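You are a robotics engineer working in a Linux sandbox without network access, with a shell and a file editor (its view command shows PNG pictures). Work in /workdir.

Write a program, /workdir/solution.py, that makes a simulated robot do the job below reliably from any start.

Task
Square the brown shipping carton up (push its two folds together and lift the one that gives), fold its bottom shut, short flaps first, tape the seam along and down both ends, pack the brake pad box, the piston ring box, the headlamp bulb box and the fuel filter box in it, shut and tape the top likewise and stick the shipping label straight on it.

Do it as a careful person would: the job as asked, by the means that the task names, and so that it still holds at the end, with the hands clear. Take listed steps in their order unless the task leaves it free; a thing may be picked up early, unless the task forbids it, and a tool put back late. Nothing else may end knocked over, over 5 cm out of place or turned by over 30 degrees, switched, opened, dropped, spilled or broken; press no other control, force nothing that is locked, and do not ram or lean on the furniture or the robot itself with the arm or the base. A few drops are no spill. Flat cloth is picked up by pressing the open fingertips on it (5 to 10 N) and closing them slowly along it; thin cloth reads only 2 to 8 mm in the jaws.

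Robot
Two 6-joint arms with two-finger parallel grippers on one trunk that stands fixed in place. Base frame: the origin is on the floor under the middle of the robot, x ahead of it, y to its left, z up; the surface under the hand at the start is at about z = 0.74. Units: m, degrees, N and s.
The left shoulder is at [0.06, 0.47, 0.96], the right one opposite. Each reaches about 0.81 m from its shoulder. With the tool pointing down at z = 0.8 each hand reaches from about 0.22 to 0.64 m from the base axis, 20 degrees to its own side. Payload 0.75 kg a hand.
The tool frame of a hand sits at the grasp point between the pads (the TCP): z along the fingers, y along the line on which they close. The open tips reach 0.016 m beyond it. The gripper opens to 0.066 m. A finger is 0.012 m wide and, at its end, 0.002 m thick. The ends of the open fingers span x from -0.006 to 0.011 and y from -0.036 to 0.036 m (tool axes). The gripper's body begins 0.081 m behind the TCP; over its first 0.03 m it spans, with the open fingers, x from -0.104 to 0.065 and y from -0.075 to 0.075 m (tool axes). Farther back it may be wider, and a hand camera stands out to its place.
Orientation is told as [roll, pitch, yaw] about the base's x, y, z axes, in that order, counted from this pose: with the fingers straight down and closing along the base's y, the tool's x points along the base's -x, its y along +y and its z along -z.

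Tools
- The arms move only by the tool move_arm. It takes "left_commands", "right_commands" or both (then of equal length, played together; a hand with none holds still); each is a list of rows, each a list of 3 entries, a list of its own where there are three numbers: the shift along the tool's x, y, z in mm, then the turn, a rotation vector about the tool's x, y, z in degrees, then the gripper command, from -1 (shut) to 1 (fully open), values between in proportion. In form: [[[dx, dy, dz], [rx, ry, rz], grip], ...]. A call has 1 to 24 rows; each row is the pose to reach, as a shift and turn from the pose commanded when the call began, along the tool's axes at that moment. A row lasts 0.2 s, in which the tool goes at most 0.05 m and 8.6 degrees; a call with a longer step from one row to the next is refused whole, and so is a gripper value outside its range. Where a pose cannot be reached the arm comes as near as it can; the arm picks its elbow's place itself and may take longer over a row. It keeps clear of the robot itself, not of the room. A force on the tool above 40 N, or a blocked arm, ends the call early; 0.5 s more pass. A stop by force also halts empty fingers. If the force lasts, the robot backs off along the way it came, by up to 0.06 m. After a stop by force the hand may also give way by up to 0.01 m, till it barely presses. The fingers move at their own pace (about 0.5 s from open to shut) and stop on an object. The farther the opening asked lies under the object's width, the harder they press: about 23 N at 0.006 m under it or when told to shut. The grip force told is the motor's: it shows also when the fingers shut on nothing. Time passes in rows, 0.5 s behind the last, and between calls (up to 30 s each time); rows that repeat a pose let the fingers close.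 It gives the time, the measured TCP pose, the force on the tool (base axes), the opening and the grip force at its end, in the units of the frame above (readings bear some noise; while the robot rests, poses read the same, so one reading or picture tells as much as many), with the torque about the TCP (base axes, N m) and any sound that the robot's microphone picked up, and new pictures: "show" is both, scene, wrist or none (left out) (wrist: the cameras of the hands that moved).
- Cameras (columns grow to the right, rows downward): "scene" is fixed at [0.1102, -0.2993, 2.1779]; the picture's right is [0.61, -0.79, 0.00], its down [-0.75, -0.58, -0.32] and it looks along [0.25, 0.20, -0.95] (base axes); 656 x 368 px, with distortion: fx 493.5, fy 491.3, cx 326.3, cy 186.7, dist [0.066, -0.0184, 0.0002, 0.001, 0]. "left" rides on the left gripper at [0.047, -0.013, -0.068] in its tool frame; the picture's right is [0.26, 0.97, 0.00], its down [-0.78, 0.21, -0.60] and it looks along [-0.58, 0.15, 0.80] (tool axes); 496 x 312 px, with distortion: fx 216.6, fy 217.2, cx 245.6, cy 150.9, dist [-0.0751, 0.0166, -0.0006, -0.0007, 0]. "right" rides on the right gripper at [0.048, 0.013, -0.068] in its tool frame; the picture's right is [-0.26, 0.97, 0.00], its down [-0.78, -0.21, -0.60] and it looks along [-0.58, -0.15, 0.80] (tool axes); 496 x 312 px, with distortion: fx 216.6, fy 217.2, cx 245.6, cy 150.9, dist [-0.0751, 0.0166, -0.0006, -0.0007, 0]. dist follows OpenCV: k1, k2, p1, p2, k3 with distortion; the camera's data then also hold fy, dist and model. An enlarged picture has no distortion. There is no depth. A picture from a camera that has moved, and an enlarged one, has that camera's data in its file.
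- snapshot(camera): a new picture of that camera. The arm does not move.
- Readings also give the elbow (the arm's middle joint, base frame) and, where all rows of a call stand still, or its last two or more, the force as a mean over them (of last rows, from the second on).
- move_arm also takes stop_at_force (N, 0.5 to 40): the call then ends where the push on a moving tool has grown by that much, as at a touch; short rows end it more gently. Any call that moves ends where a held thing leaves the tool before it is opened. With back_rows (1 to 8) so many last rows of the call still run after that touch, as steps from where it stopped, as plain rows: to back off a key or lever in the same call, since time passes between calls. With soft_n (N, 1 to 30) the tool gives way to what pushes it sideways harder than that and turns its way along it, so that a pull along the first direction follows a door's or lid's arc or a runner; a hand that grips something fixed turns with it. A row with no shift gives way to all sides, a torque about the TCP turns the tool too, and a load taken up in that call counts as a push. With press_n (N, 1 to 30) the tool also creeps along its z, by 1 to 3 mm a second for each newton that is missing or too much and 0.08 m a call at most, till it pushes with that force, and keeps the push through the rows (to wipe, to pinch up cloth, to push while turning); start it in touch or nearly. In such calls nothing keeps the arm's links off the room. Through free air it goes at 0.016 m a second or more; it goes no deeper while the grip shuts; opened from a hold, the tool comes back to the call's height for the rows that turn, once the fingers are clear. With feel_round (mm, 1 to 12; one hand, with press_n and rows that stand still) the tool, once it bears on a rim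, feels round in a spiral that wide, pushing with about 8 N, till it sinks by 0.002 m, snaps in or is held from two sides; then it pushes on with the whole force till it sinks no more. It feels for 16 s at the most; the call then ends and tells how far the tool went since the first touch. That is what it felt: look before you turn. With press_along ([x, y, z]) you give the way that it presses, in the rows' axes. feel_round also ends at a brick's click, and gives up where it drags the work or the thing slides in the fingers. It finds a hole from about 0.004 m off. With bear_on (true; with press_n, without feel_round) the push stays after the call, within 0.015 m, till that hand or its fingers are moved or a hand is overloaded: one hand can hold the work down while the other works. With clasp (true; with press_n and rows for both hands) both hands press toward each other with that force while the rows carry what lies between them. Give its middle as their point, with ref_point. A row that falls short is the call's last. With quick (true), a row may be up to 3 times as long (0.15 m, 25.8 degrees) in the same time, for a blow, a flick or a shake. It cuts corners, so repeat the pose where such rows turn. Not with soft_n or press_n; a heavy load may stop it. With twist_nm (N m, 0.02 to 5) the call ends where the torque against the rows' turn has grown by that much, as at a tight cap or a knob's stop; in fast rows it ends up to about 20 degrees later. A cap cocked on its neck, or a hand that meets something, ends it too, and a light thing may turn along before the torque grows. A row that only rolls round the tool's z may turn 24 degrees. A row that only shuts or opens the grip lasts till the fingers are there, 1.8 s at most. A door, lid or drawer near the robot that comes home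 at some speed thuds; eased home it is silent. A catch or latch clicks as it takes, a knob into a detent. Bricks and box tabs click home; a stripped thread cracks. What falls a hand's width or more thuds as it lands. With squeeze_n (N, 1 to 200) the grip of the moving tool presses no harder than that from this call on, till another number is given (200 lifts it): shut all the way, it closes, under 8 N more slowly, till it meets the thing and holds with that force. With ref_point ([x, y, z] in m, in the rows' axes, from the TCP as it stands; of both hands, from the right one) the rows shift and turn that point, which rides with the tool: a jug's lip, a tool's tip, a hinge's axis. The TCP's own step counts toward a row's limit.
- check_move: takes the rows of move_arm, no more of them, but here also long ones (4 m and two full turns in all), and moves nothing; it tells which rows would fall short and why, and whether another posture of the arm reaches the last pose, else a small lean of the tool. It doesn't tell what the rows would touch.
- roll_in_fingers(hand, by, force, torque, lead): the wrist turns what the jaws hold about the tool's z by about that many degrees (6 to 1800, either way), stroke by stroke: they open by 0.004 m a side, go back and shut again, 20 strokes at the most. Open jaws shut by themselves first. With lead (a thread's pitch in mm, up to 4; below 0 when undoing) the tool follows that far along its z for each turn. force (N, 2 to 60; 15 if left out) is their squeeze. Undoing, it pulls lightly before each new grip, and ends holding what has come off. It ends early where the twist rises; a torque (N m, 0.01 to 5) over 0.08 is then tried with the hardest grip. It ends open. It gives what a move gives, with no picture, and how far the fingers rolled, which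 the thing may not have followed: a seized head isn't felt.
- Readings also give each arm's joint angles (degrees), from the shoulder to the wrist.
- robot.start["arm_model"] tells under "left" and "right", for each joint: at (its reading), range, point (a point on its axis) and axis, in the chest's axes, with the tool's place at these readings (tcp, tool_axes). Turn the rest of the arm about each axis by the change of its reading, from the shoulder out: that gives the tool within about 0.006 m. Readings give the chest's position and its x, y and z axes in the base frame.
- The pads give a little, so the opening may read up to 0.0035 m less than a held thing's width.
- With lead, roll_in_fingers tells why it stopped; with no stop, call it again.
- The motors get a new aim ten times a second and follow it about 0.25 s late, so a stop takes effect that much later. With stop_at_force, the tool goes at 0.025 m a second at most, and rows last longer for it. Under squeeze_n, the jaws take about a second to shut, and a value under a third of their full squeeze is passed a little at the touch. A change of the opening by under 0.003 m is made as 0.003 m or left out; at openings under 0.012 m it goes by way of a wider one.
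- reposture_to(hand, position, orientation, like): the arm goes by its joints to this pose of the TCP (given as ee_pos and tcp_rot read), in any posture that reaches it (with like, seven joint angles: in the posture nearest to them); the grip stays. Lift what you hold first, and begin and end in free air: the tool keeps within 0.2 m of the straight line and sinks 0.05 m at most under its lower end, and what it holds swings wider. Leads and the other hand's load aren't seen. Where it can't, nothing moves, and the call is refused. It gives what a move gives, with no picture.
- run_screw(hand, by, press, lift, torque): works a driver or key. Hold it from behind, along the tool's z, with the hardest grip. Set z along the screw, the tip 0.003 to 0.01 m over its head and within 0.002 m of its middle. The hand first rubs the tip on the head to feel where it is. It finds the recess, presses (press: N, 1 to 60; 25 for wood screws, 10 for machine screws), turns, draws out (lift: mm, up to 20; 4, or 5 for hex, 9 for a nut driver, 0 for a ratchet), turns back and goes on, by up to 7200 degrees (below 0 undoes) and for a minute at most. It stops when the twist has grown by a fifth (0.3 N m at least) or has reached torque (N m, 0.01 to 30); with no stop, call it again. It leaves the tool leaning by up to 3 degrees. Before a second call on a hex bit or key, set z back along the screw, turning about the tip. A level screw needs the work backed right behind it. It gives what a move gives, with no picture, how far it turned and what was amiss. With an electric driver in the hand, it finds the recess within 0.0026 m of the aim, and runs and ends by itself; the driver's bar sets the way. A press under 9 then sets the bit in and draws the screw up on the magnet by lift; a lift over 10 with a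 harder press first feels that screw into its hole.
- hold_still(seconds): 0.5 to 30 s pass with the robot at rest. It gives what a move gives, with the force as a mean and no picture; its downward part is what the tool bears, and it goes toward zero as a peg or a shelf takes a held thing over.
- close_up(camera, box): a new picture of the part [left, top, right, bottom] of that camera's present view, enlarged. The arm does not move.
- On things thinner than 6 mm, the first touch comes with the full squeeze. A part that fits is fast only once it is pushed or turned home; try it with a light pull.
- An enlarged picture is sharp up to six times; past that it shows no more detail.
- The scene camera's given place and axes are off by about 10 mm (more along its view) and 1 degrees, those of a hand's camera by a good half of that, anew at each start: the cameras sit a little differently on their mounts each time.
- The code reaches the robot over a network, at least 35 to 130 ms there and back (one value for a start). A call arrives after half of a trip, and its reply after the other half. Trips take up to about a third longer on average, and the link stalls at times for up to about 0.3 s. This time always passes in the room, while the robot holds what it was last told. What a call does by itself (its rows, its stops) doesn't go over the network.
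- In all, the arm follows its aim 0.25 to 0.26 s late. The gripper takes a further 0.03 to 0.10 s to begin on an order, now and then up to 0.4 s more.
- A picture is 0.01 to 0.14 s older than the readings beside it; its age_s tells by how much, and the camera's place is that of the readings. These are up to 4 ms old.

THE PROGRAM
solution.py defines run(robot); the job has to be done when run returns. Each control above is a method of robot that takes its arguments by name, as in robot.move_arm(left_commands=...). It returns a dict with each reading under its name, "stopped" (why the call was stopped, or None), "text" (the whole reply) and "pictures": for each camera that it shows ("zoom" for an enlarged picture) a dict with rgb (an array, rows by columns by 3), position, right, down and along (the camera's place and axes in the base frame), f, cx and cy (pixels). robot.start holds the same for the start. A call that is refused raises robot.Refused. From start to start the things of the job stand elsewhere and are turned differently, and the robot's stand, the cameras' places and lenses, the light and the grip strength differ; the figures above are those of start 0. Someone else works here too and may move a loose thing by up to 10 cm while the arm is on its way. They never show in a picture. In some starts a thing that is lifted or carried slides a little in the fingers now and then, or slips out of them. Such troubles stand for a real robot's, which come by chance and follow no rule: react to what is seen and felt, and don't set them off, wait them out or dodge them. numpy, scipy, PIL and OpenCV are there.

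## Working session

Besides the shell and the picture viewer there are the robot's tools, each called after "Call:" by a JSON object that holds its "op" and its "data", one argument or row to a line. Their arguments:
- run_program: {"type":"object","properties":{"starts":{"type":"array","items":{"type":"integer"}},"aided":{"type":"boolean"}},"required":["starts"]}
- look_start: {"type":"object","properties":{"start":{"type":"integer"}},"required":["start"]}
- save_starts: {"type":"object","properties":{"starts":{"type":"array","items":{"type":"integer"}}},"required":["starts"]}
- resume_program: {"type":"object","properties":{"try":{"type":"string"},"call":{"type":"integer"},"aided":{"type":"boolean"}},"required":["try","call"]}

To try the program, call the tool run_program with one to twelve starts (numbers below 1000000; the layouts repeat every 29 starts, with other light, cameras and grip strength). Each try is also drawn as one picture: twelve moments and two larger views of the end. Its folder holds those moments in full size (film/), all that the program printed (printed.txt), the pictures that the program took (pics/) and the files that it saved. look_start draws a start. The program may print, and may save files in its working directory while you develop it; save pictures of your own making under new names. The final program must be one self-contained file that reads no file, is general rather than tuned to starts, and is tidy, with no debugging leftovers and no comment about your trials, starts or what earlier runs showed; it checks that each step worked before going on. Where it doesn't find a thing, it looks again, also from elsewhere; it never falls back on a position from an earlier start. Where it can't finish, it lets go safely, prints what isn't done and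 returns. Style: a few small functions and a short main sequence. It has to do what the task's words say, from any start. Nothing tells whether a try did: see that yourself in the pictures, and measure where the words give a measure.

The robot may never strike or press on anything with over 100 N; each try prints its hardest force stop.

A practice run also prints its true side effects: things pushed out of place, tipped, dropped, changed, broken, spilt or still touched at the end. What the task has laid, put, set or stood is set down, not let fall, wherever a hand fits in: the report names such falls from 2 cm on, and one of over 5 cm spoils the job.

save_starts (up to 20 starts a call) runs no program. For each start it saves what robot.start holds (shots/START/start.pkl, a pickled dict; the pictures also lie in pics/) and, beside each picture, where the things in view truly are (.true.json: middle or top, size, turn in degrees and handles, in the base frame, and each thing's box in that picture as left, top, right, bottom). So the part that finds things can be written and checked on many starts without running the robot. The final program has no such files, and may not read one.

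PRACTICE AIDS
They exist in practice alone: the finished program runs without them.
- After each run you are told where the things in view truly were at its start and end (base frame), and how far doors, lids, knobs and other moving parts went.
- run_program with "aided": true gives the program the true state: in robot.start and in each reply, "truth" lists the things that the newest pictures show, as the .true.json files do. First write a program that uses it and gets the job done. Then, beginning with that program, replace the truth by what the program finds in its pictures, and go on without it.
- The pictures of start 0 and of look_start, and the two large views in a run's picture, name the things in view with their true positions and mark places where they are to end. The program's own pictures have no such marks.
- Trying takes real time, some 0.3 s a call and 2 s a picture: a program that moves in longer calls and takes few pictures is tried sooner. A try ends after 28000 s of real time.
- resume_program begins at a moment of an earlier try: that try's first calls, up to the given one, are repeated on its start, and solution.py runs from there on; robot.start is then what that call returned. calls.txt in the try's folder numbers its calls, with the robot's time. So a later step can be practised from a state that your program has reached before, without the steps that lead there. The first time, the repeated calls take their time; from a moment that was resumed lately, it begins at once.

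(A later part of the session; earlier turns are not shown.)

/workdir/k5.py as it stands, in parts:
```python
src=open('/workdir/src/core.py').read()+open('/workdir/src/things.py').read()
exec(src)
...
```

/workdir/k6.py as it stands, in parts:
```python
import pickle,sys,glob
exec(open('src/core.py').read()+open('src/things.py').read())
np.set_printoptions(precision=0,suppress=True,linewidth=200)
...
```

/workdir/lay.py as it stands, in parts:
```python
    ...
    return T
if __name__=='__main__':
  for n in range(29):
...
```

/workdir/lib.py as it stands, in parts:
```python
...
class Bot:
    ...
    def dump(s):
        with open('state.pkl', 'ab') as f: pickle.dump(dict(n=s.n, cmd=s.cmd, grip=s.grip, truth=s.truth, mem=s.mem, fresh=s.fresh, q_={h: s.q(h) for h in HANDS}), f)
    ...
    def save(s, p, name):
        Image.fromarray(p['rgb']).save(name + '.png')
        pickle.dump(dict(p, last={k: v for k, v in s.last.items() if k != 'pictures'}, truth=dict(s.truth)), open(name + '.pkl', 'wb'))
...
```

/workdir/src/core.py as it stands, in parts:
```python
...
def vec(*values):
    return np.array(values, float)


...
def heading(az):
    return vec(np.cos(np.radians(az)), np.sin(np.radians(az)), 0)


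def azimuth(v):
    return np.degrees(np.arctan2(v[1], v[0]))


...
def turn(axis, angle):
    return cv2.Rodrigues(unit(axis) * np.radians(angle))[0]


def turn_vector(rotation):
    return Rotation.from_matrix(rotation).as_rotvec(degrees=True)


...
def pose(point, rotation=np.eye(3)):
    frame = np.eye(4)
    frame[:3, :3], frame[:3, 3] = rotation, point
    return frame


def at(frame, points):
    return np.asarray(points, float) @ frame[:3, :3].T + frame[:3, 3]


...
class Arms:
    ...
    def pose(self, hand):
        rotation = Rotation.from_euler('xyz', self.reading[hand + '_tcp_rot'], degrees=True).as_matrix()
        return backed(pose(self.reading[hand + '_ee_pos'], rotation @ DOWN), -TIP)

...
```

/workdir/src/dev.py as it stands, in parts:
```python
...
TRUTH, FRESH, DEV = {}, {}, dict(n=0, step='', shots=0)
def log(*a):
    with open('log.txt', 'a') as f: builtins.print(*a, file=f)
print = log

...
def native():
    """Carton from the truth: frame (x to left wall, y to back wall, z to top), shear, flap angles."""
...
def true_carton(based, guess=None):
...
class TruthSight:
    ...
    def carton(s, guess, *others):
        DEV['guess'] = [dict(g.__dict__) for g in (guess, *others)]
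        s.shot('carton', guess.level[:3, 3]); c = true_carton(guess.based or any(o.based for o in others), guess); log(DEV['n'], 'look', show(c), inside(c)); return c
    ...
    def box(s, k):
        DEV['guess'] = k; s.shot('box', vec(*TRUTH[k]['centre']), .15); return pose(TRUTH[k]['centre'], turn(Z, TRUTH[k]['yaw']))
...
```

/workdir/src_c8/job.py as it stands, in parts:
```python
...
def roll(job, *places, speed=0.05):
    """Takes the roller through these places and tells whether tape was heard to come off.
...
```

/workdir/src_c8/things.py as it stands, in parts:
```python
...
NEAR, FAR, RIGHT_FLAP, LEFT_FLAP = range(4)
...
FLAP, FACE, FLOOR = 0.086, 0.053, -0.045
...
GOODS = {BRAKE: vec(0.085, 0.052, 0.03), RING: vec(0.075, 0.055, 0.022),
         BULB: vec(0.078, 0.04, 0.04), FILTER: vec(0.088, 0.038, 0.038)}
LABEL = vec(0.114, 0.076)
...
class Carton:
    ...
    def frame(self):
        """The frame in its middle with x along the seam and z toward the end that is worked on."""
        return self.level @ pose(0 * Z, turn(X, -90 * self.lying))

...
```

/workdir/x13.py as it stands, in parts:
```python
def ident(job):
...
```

View /workdir/v/a.png

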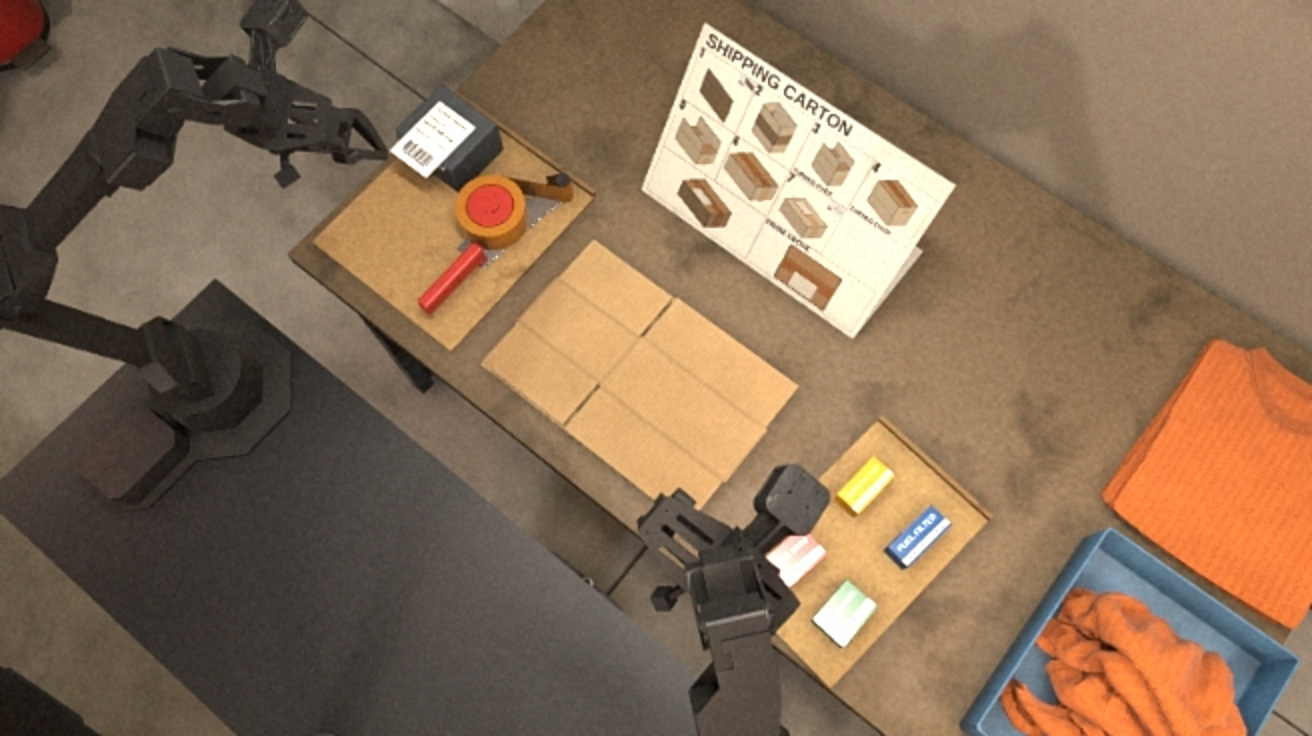

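View /workdir/v/b.png

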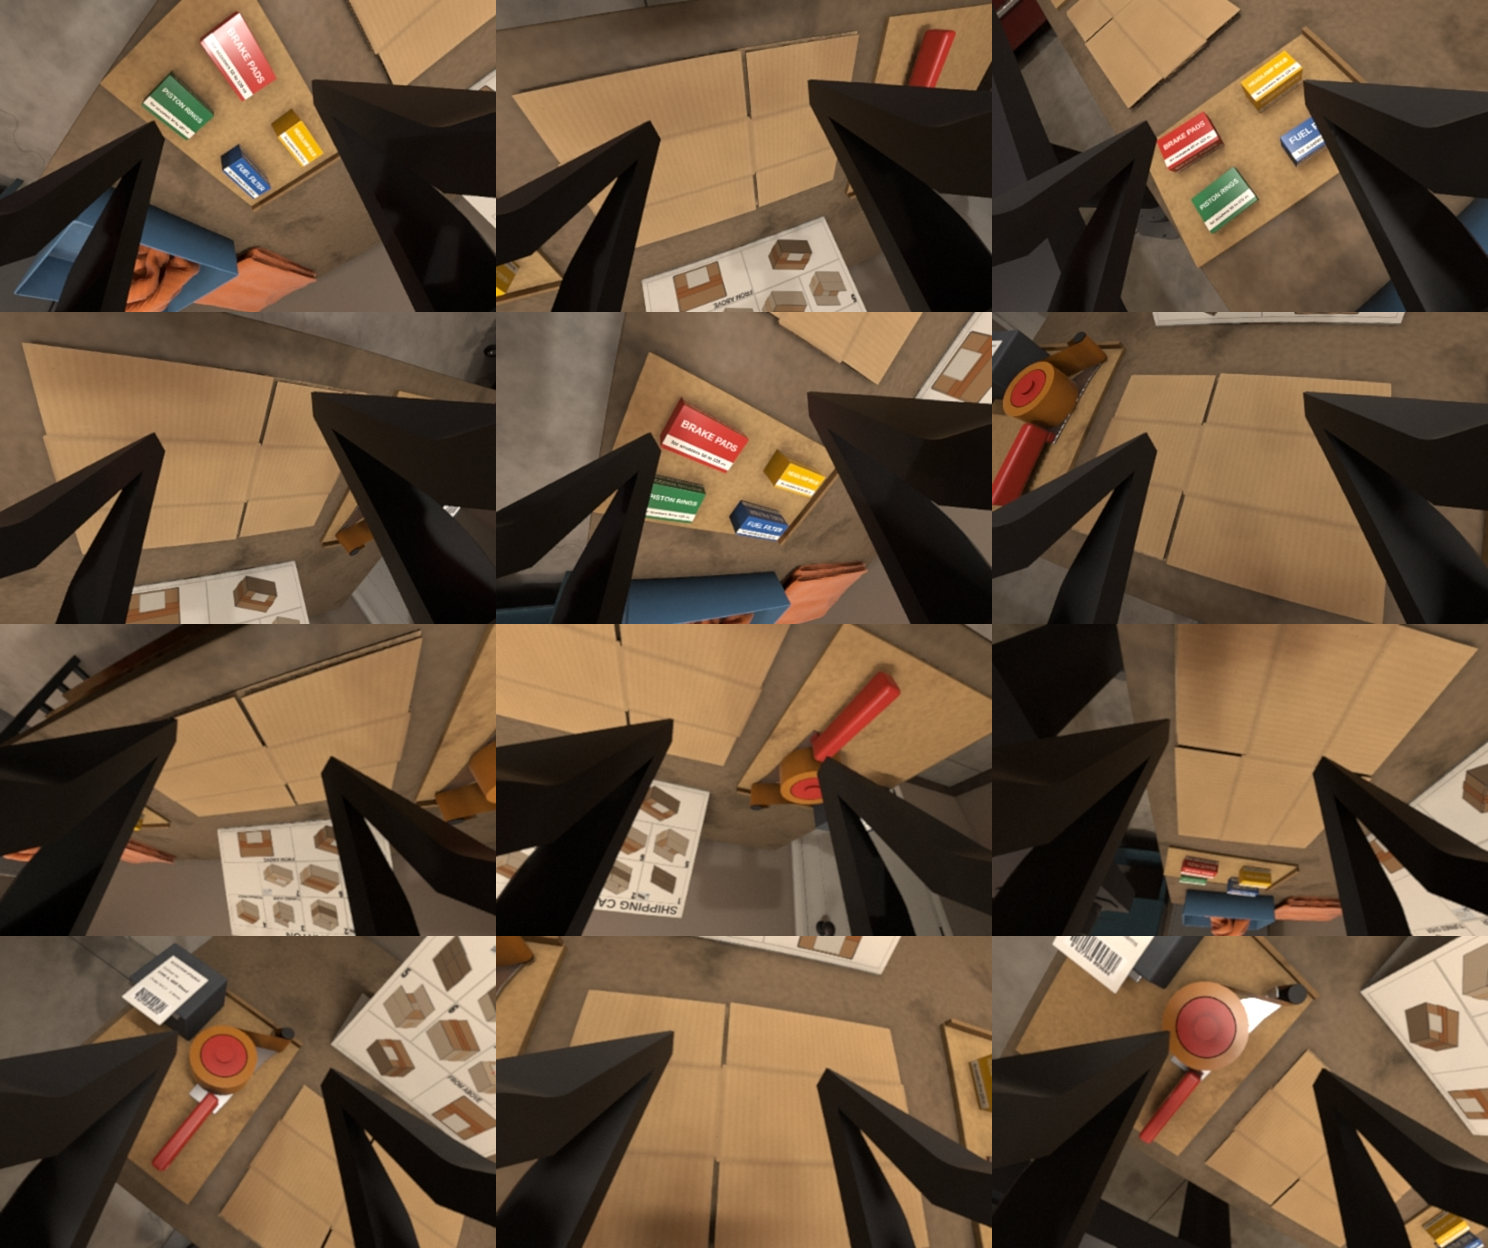

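```bash
cd /workdir; python3 - <<'E'
import pickle, numpy as np
d = pickle.load(open('runs/130_start0/ident.pkl','rb'))
for k,t in d[0]['truth'].items(): print(t)
E
```

```text
{'name': 'brake pad box', 'centre': [0.385, -0.308, 0.764], 'size': [0.085, 0.052, 0.03], 'yaw': -11.0, 'tilt': 0, 'foot_top_z': [0.749, 0.779]}
{'name': 'brown shipping carton inside', 'top': [0.425, 0.125, 0.828], 'size': [0.228, 0.158], 'yaw': -90.0}
{'name': 'piston ring box', 'centre': [0.372, -0.407, 0.76], 'size': [0.075, 0.055, 0.022], 'yaw': -4.0, 'tilt': 0, 'foot_top_z': [0.749, 0.771]}
{'name': 'headlamp bulb box', 'centre': [0.534, -0.327, 0.769], 'size': [0.078, 0.04, 0.04], 'yaw': -6.0, 'tilt': 0, 'foot_top_z': [0.749, 0.789]}
{'name': 'fuel filter box', 'centre': [0.521, -0.426, 0.768], 'size': [0.088, 0.038, 0.038], 'yaw': -9.0, 'tilt': 0, 'foot_top_z': [0.749, 0.787]}
{'name': 'shipping label', 'centre': [0.555, 0.522, 0.824], 'size': [0.076, 0.114, 0.0], 'yaw': -90.0, 'tilt': 0, 'foot_top_z': [0.823, 0.825]}
{'name': 'brown shipping carton left bottom flap', 'centre': [0.38, 0.16, 0.749], 'handles': [[0.345, 0.133, 0.75]], 'moves': 'turns', 'axis': [0.0, -1.0, 0.03], 'pivot': [0.423, 0.16, 0.749], 'now': 0.0, 'shut_open': [90.0, 0.0]}
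{'name': 'brown shipping carton front bottom flap', 'centre': [0.376, 0.125, 0.742], 'handles': [[0.341, 0.164, 0.742]], 'moves': 'turns', 'axis': [0.0, 1.0, 0.0], 'pivot': [0.419, 0.125, 0.742], 'now': 0.0, 'shut_open': [90.0, 0.0]}
{'name': 'brown shipping carton left wall', 'centre': [0.47, 0.16, 0.749], 'moves': 'turns', 'axis': [-1.0, 0.0, 0.0], 'pivot': [0.47, 0.075, 0.75], 'now': 2.0, 'shut_open': [90.0, 0.0]}
{'name': 'brown shipping carton back bottom flap', 'centre': [0.376, -0.045, 0.752], 'handles': [[0.341, -0.084, 0.752]], 'moves': 'turns', 'axis': [0.0, -1.0, 0.0], 'pivot': [0.419, -0.045, 0.752], 'now': 0.0, 'shut_open': [90.0, 0.0]}
{'name': 'brown shipping carton back wall', 'centre': [0.47, -0.045, 0.752], 'moves': 'turns', 'axis': [-1.0, 0.0, 0.0], 'pivot': [0.47, -0.165, 0.75], 'now': 178.0, 'shut_open': [90.0, 0.0]}
{'name': 'brown shipping carton left top flap', 'centre': [0.56, 0.16, 0.749], 'handles': [[0.595, 0.16, 0.749]], 'moves': 'turns', 'axis': [0.0, 1.0, -0.03], 'pivot': [0.517, 0.16, 0.749], 'now': 0.0, 'shut_open': [90.0, 0.0]}
{'name': 'brown shipping carton front top flap', 'centre': [0.564, 0.125, 0.742], 'handles': [[0.599, 0.125, 0.742]], 'moves': 'turns', 'axis': [0.0, -1.0, 0.0], 'pivot': [0.521, 0.125, 0.742], 'now': 0.0, 'shut_open': [90.0, 0.0]}
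{'name': 'brown shipping carton back top flap', 'centre': [0.564, -0.045, 0.752], 'handles': [[0.599, -0.045, 0.752]], 'moves': 'turns', 'axis': [0.0, 1.0, 0.0], 'pivot': [0.521, -0.045, 0.752], 'now': 0.0, 'shut_open': [90.0, 0.0]}
{'name': 'spares board', 'centre': [0.463, -0.368, 0.75], 'size': [0.21, 0.34, 0.021], 'yaw': -97.0, 'tilt': 0, 'foot_top_z': [0.74, 0.761]}
{'name': 'red tape gun', 'centre': [0.494, 0.375, 0.778], 'size': [0.307, 0.125, 0.058], 'yaw': 0.0, 'tilt': 0, 'foot_top_z': [0.749, 0.807], 'handles': [[0.4, 0.358, 0.778]]}
```

```bash
cd /workdir; ls runs/129_start3/*.png | xargs -n1 basename | tr '\n' ' '; echo; ls runs/115_start*/*.png | wc -l; ls runs/1[0-2]*_start*/*.pkl | grep -v state | cut -d/ -f2 | uniq -c | tr '\n' ' '; python3 - <<'E'
import pickle, glob, numpy as np, cv2
from PIL import Image
fs = sorted(glob.glob('runs/129_start3/*carton.pkl'))
print(len(fs))
ims=[]
for f in fs[1::2][:6]+sorted(glob.glob('runs/129_start15/*carton.pkl'))[2::3][:6]:
    d = pickle.load(open(f,'rb')); z=d['zoom']; 
    ims.append(cv2.resize(z['rgb'],(480,360),interpolation=cv2.INTER_AREA))
print({k:(v.shape if k=='rgb' else v) for k,v in z.items()})
Image.fromarray(np.vstack([np.hstack(ims[k:k+3]) for k in range(0,12,3)])).save('v/a.png')
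E
```

```text
0004_survey_flat.png 0005_survey_gun.png 0006_survey_goods.png 0008_square_up_carton.png 0028_square_up_carton.png 0030_stand_up_carton.png 0047_stand_up_carton.png 0050_spread_carton.png 0072_spread_carton.png 0074_fold_short_flaps_carton.png 0101_fold_short_flaps_carton.png 0103_fold_long_flaps_carton.png 0105_fold_long_flaps_carton.png 0135_fold_long_flaps_carton.png 0147_fold_long_flaps_carton.png 0167_tape_seam_held.png 0185_tape_seam_held.png 0204_tape_seam_held.png 0225_tape_seam_held.png 0251_tip_over_carton.png 0304_tip_over_carton.png 0306_stand_up_carton.png 0324_stand_up_carton.png 0328_spread_carton.png 0349_spread_carton.png 0352_pack_carton.png 0354_pack_box.png 0371_pack_carton.png 0373_pack_box.png 0375_pack_carton.png 0377_pack_box.png 0389_pack_carton.png 0391_pack_box.png 0413_pack_carton.png 0415_pack_box.png 0426_pack_carton.png 0428_pack_box.png 0482_pack_carton.png 0484_pack_box.png film.png 
67
      5 100_start17       1 102_start17       1 111_start17       1 114_start17      19 115_start0      14 115_start15      17 115_start25      13 115_start28       4 122_start15       7 123_start15       3 124_start15       5 125_start15       8 126_start15       7 128_start15      24 129_start15      39 129_start3      14 129_start8 25
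{'position': array([-0.1151, -1.2969,  2.1288]), 'right': array([ 0.9209, -0.3898,  0.    ]), 'down': array([-0.2886, -0.6819, -0.6721]), 'along': array([ 0.262 ,  0.6189, -0.7405]), 'f': 1517.1, 'cx': 284.7, 'cy': 257.8, 'age_s': 0.115, 'rgb': (373, 656, 3)}Traceback (most recent call last):
  File "<stdin>", line 10, in <module>
    return _nx.concatenate(arrs, 0, dtype=dtype, casting=casting)
           ~~~~~~~~~~~~~~~^^^^^^^^^^^^^^^^^^^^^^^^^^^^^^^^^^^^^^^
ValueError: all the input array dimensions except for the concatenation axis must match exactly, but along dimension 1, the array at index 0 has size 1440 and the array at index 3 has size 960
```

```bash
cd /workdir; cat > sheet.py <<'E'
import numpy as np, cv2
from PIL import Image
def sheet(ims, cols, out, size=(480,360), labels=None):
    t=[]
    for k,i in enumerate(ims):
        if i.ndim==2: i=np.dstack([i]*3)
        s=min(size[0]/i.shape[1], size[1]/i.shape[0]); i=cv2.resize(np.ascontiguousarray(i).astype(np.uint8),None,fx=s,fy=s,interpolation=cv2.INTER_AREA if s<1 else cv2.INTER_CUBIC)
        c=np.zeros((size[1],size[0],3),np.uint8); c[:i.shape[0],:i.shape[1]]=i[:size[1],:size[0]]
        if labels: cv2.putText(c,str(labels[k]),(3,13),0,.42,(0,255,255),1)
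        t.append(c)
    while len(t)%cols: t.append(t[0]*0)
    Image.fromarray(np.vstack([np.hstack(t[k:k+cols]) for k in range(0,len(t),cols)])).save(out)
E
python3 - <<'E'
import pickle, glob
from sheet import *
fs = [glob.glob(f'runs/129_start3/{n:04d}*.pkl')[0] for n in (28,47,72,101,135,147,167,251,304,352,426)]+sorted(glob.glob('runs/129_start15/*carton.pkl'))[1::2][:9]
sheet([pickle.load(open(f,'rb'))['zoom']['rgb'] for f in fs],4,'v/a.png',(420,315),[f[5:-4] for f in fs])
E
```

```text
(no output)
```

View /workdir/v/a.png

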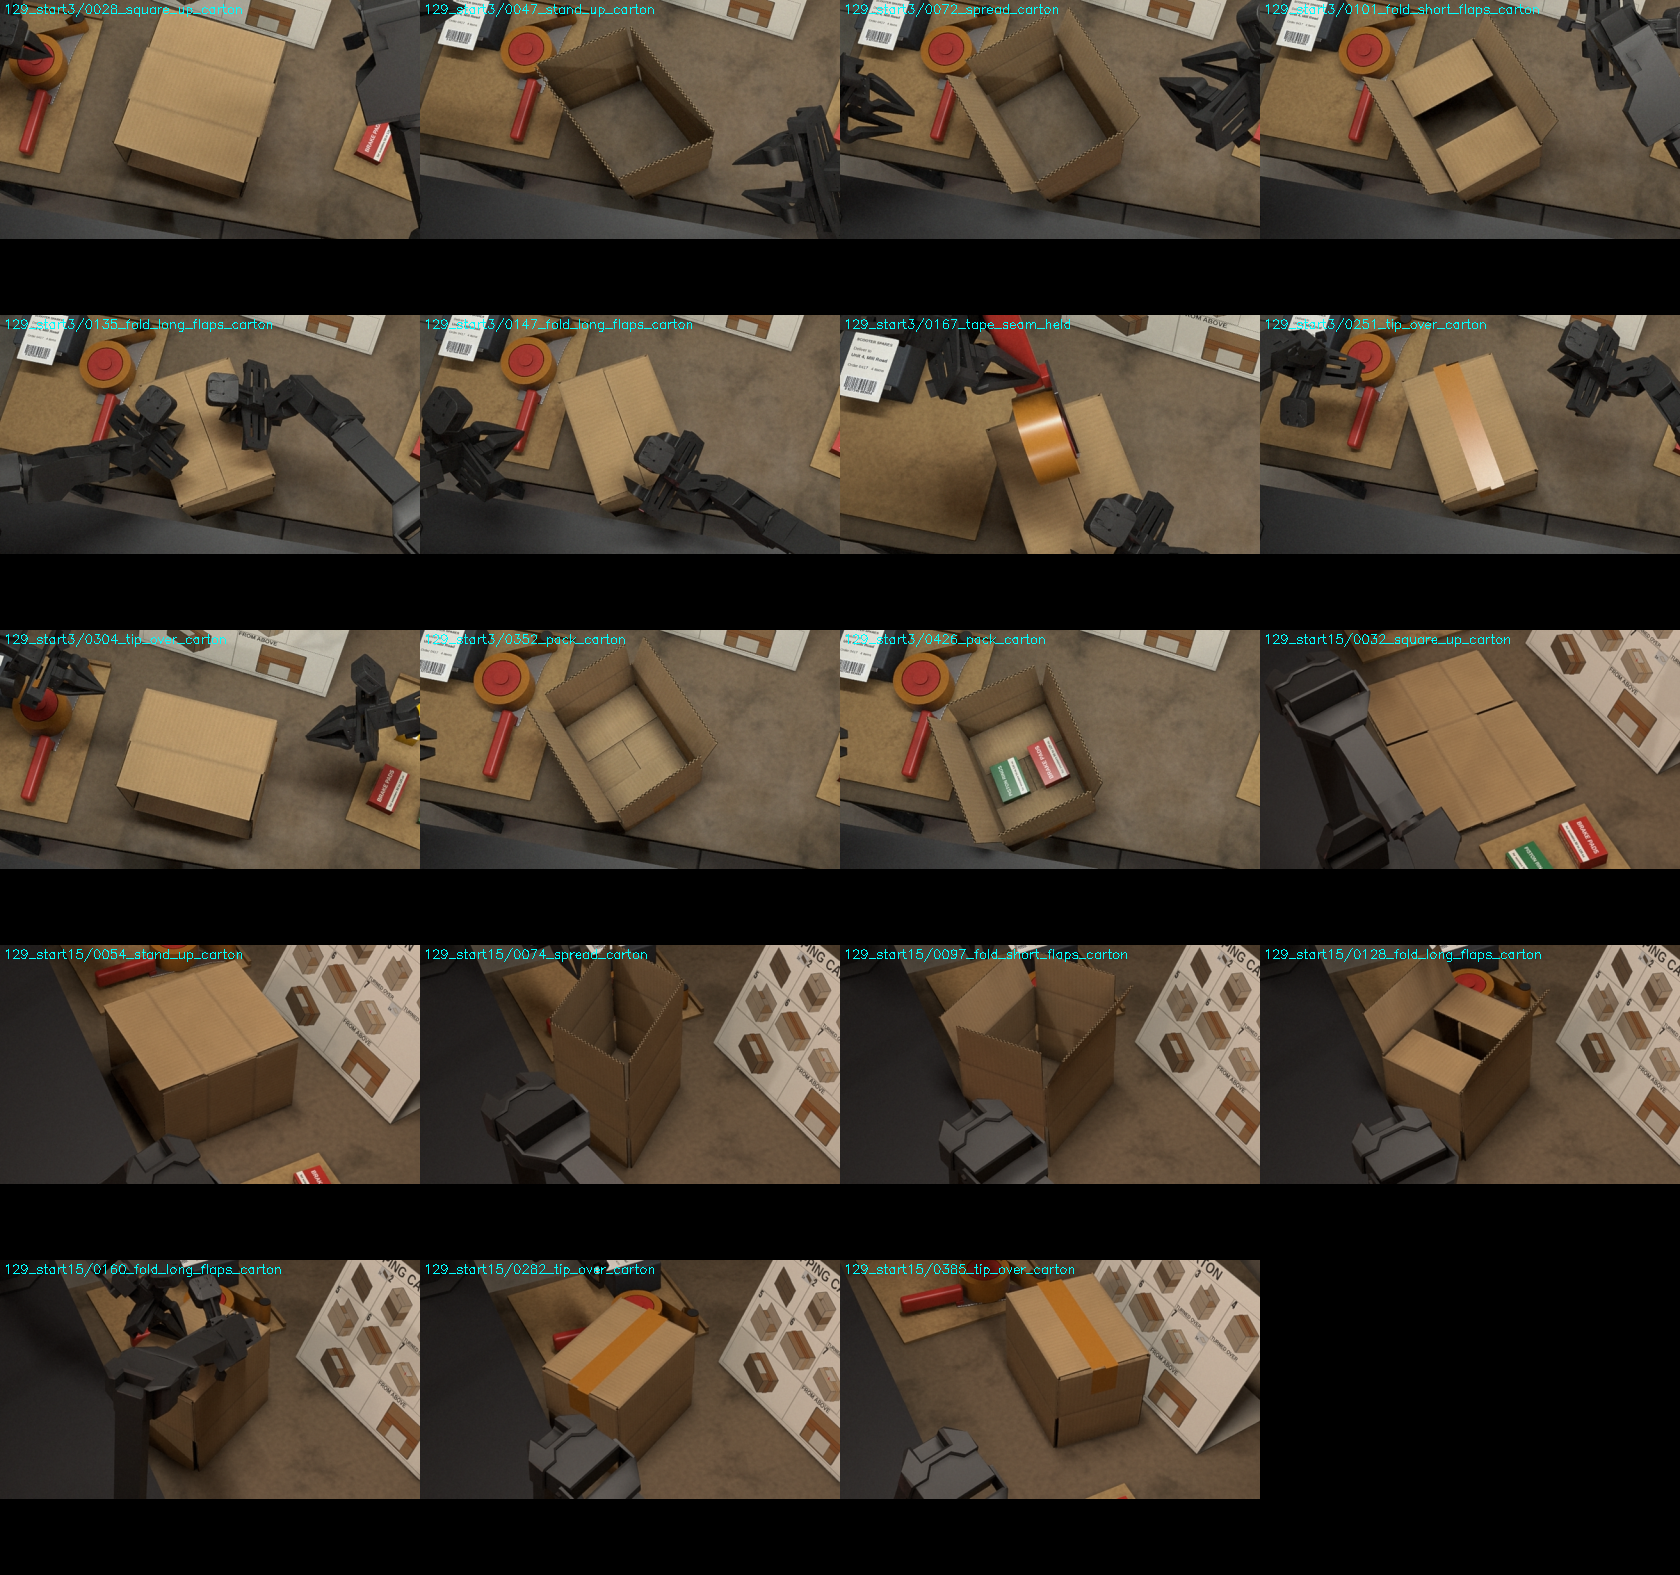

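```bash
cd /workdir; cat > src/see.py <<'E'


# ---------------------------------------------------------------- seeing

DIRECTIONS, BLURS = 12, (1, 2.5, 6)


def panel(frame, xs, ys):
    """The corners of a rectangle in a frame's xy plane."""
    return at(frame, [(xs[i], ys[j], 0) for i, j in ((0, 0), (1, 0), (1, 1), (0, 1))])


def block(frame, size):
    """The faces of a box."""
    return [panel(frame @ pose(side * size[k] / 2 * np.eye(3)[k], np.roll(np.eye(3), -k - 1, 1)),
                  size[(k + 1) % 3] * vec(-0.5, 0.5), size[(k + 2) % 3] * vec(-0.5, 0.5)) for k in range(3) for side in (-1, 1)]


def carton_faces(carton):
    faces = []
    for flap, angle in enumerate(carton.flaps):
        hinge, half, depth = carton.hinge(flap), *((0.085, 0.094) if flap in (NEAR, FAR) else (0.12, 0.102))
        wall = hinge @ pose(0 * Z, turn(Y, -90))
        faces += [panel(wall, (-depth, 0), (-half, half)),
                  panel(wall @ pose(0 * Z, turn(Y, -angle)), (0, FLAP), (0.003 - half, half - 0.003)),
                  panel(wall @ pose(-depth * X, turn(Y, 90 * carton.based)), (-FLAP, 0), (0.003 - half, half - 0.003))]
    return faces


def in_sight(eye, points, faces):
    """Which points no face hides."""
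    origins, sides = faces[:, 0], faces[:, (1, 3)] - faces[:, :1]
    normals = np.cross(sides[:, 0], sides[:, 1])
    rays = points - eye
    shares = ((origins - eye) * normals).sum(1) / (rays @ normals.T + 1e-12)
    spots = np.einsum('pfk,fsk->pfs', eye + shares[..., None] * rays[:, None] - origins, sides / (sides ** 2).sum(2, keepdims=True))
    before = (1 - shares) * norm(rays, axis=1, keepdims=True) > 0.005
    return ~(before & (np.abs(spots - 0.5) < 0.5).all(2)).any(1)


class View:
    """A picture, freed of distortion, and the place of its camera."""

    def __init__(self, picture, correction=np.eye(4)):
        self.focal, self.centre = vec(picture['f'], picture.get('fy', picture['f'])), vec(picture['cx'], picture['cy'])
        lens = np.vstack([np.c_[np.diag(self.focal), self.centre], Z])
        self.rgb = cv2.undistort(picture['rgb'], lens, picture.get('dist', np.zeros(5))).astype(np.float32)
        self.frame = correction @ pose(picture['position'], np.column_stack([picture[way] for way in ('right', 'down', 'along')]))
        self.eye, self.covered, self.maps = self.frame[:3, 3], np.zeros(self.rgb.shape[:2], np.uint8), None

    def pixels(self, points):
        local = at(inv(self.frame), points)
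        return local[..., :2] / np.maximum(local[..., 2:], 0.01) * self.focal + self.centre

    def on_level(self, pixels, height):
        """Where the rays through these pixels meet a level plane."""
        rays = np.insert((pixels - self.centre) / self.focal, 2, 1, axis=-1) @ self.frame[:3, :3].T
        return self.eye + rays * (height - self.eye[2]) / rays[..., 2:]

    def edge_maps(self):
        """For each blur and direction, how much more edge there is at a pixel than around it."""
        if self.maps is None:
            red, green, blue = cv2.split(np.log(cv2.GaussianBlur(self.rgb, (0, 0), 0.8) + 12))
            colour = cv2.merge([green, 2 * (red - green), 2 * (green - blue)])
            slopes, maps = [cv2.Sobel(colour, -1, *order) for order in ((1, 0), (0, 1))], []
            spots = np.dstack(np.meshgrid(*[np.arange(-8.0, 9)] * 2))
            for across in (heading(180 * k / DIRECTIONS)[:2] for k in range(DIRECTIONS)):
                along = np.exp(-(spots @ across) ** 2 - (spots ** 2).sum(2) / 32)
                edge = norm(cv2.filter2D(cv2.addWeighted(slopes[0], across[0], slopes[1], across[1], 0), -1, along / along.sum()), axis=2)
                edge = edge / (cv2.GaussianBlur(edge, (0, 0), 3) + 2 * np.median(edge))
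                blurred = [cv2.GaussianBlur(edge, (0, 0), blur) for blur in (*BLURS, 15)]
                maps.append([np.pad((1 - self.covered) * (fine - coarse), 1) for fine, coarse in zip(blurred, blurred[1:])])
            self.maps = np.array(maps).swapaxes(0, 1)
        return self.maps

    def evidence(self, pixels, directions, level):
        maps = self.edge_maps()[level]
        columns, rows = (np.clip(pixels[..., k] + 1.5, 0, maps.shape[2 - k] - 1).astype(int) for k in (0, 1))
        return maps[directions, rows, columns].sum(-1)

    def outline(self, faces):
        """Points every few pixels on the edges in sight, as weights of the corners, and the edges' directions."""
        faces = np.array(faces)
        corners = faces.reshape(-1, 3)
        first = np.arange(len(corners))
        last = first + np.where(first % 4 == 3, -3, 1)
        ways = self.pixels(corners[last]) - self.pixels(corners[first])
        counts = np.minimum(norm(ways, axis=1) / 6, 50).round().astype(int)
        edges = np.repeat(first, counts)
        shares = ((np.arange(len(edges)) - np.repeat(counts.cumsum() - counts, counts) + 0.5) / counts[edges])[:, None]
        weights = np.eye(len(corners))[edges] * (1 - shares) + np.eye(len(corners))[last[edges]] * shares
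        directions = np.round((azimuth(ways.T) + 90) * DIRECTIONS / 180).astype(int)[edges] % DIRECTIONS
        seen = in_sight(self.eye, weights @ corners, faces)
        return weights[seen], directions[seen]

    def score(self, faces, level=0):
        weights, directions = self.outline(faces)
        return self.evidence(self.pixels(weights @ np.reshape(faces, (-1, 3))), directions, level)

    def improve(self, shape, values, spread, level, count=300, rounds=4):
        """A random search around these values of a shape, with the picture of the shape taken as linear in them."""
        weights, directions = self.outline(shape(values))
        here, *moved = (self.pixels(weights @ np.reshape(shape(values + step), (-1, 3))) for step in (0, *np.diag(spread / 10)))
        slopes = 10 * (np.array(moved) - here).reshape(len(spread), -1)
        random, best, cloud = np.random.default_rng(0), 0 * spread, np.eye(len(spread))
        for _ in range(rounds):
            steps = np.vstack([best, best + random.normal(size=(count, len(cloud))) @ cloud])
            scores = self.evidence(here + (steps @ slopes).reshape(len(steps), -1, 2), directions, level)
            elite = steps[np.argsort(-scores)[:count // 12]]
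            best, cloud = elite[0], (elite - elite.mean(0)) / np.sqrt(len(elite))
        return values + best * spread
E
cat > ctx.py <<'E'
import pickle, glob, sys, time
import numpy as np
np.set_printoptions(precision=3, suppress=True, linewidth=220)
R_ = lambda f: open('/workdir/src/' + f).read()
VERBOSE, CHUNK, LAST, SAVE, USE_TRUTH = [], 24, 99, False, True
exec(R_('core.py') + R_('things.py') + R_('see.py') + R_('job.py') + R_('dev.py').replace('print = log', ''))
from sheet import sheet
def set_truth(truth, fresh=None):
    TRUTH.clear(); TRUTH.update(truth); FRESH.clear(); FRESH.update(truth if fresh is None else fresh)
def draw(view, faces, im=None, col=(0, 255, 0), k=2):
    if im is None: im = cv2.resize(view.rgb.clip(0, 255).astype(np.uint8), None, fx=k, fy=k, interpolation=cv2.INTER_CUBIC)
    w, _ = view.outline(faces)
    for p in view.pixels(w @ np.reshape(faces, (-1, 3))):
        if abs(p).max() < 5000: cv2.circle(im, tuple(((p + .5) * k - .5).round().astype(int).tolist()), 1, col, -1)
    return im
E
cat > id1.py <<'E'
exec(open('ctx.py').read())
import scipy.optimize as so
from scipy.ndimage import map_coordinates
def world(truth):
    set_truth(truth); N, s = native()
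    c = true_carton(False); f = np.array(carton_faces(c)); f = f + (N[2, 3] - c.level[2, 3]) * Z
    # only the upper layer of the flat carton
    faces = [q + .002 * Z for q in f if q[:, 2].mean() > .746]
    for k in GOODS: faces += block(pose(TRUTH[k]['centre'], turn(Z, TRUTH[k]['yaw'])), GOODS[k])
    t = TRUTH['shipping label']; faces.append(panel(pose(t['centre'], turn(Z, t['yaw'] + 90)), LABEL[0] * vec(-.5, .5), LABEL[1] * vec(-.5, .5)))
    return np.array(faces)
def delta(p): return pose(p[:3], cv2.Rodrigues(np.radians(p[3:6]))[0])
def polish(v, shape, p, spread, level=0):
    w, d = v.outline(shape(p)); maps = v.edge_maps()[level]
    def cost(x):
        px = v.pixels(w @ np.reshape(shape(p + x * spread), (-1, 3)))
        return -map_coordinates(maps, [d, px[:, 1] + 1, px[:, 0] + 1], order=1).sum()
    r = so.minimize(cost, 0 * spread, method='Powell', options=dict(xtol=1e-2, ftol=1e-4)); return p + r.x * spread, -r.fun
def locate(v, faces, scale=1, start=np.zeros(6)):
    # the world is moved about a point in view; gives the true camera
    d = v.frame[:3, 2]; pivot = v.eye + d * min((v.eye[2] - .75) / -d[2], 2.5)
    def move(p): return pose(pivot) @ delta(np.r_[p[:3], p[3:6]]) @ pose(-pivot)
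    shape = lambda p: at(move(p), faces)
    best = []
    for seed in range(3):
        p = start + (seed > 0) * np.random.default_rng(seed).normal(size=6) * vec(.01, .01, .003, 1, 1, 1)
        for level, s, n in ((2, 1, 1500), (1, .4, 500), (1, .25, 300), (0, .12, 300), (0, .06, 300)):
            p = v.improve(shape, p, s * scale * vec(.018, .018, .008, 2.5, 2.5, 2.5), level, n, 6)
        best.append((v.score(shape(p)), p))
    p = max(best, key=lambda b: b[0])[1]
    p, sc = polish(v, shape, p, vec(.001, .001, .001, .3, .3, .3))
    return inv(move(p)) @ v.frame, shape(p), sc
if __name__ == '__main__':
  for st in sys.argv[1:]:
    D = pickle.load(open(f'runs/130_start{st}/ident.pkl', 'rb')); faces = world(D[-1]['truth']); ims = []; labs = []
    for k, d in enumerate(D):
        v = View(d['pic'])
        if k: v.covered = cv2.dilate(cv2.morphologyEx((v.rgb.max(2) < 50).astype(np.uint8), cv2.MORPH_OPEN, np.ones((7, 7))), np.ones((9, 9)))
        cam, f, sc = locate(v, faces); d['cam'], d['read'], d['score'] = cam, v.frame, sc
        ims.append(draw(v, f)); E = inv(v.frame) @ cam; labs.append(f'{k} {sc:.0f} {(E[:3,3]*1000).round()} {turn_vector(E[:3,:3]).round(1)}')
    pickle.dump([{a: b for a, b in d.items() if a not in ('pic', 'truth')} for d in D], open(f'v/cams{st}.pkl', 'wb'))
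    sheet(ims[:1] + ims[1::4], 3, f'v/a{st}.png', (620, 390), labs[:1] + labs[1::4])
E
time python3 id1.py 0
```

```text
real	2m15.166s
user	3m37.289s
sys	0m11.671s
```

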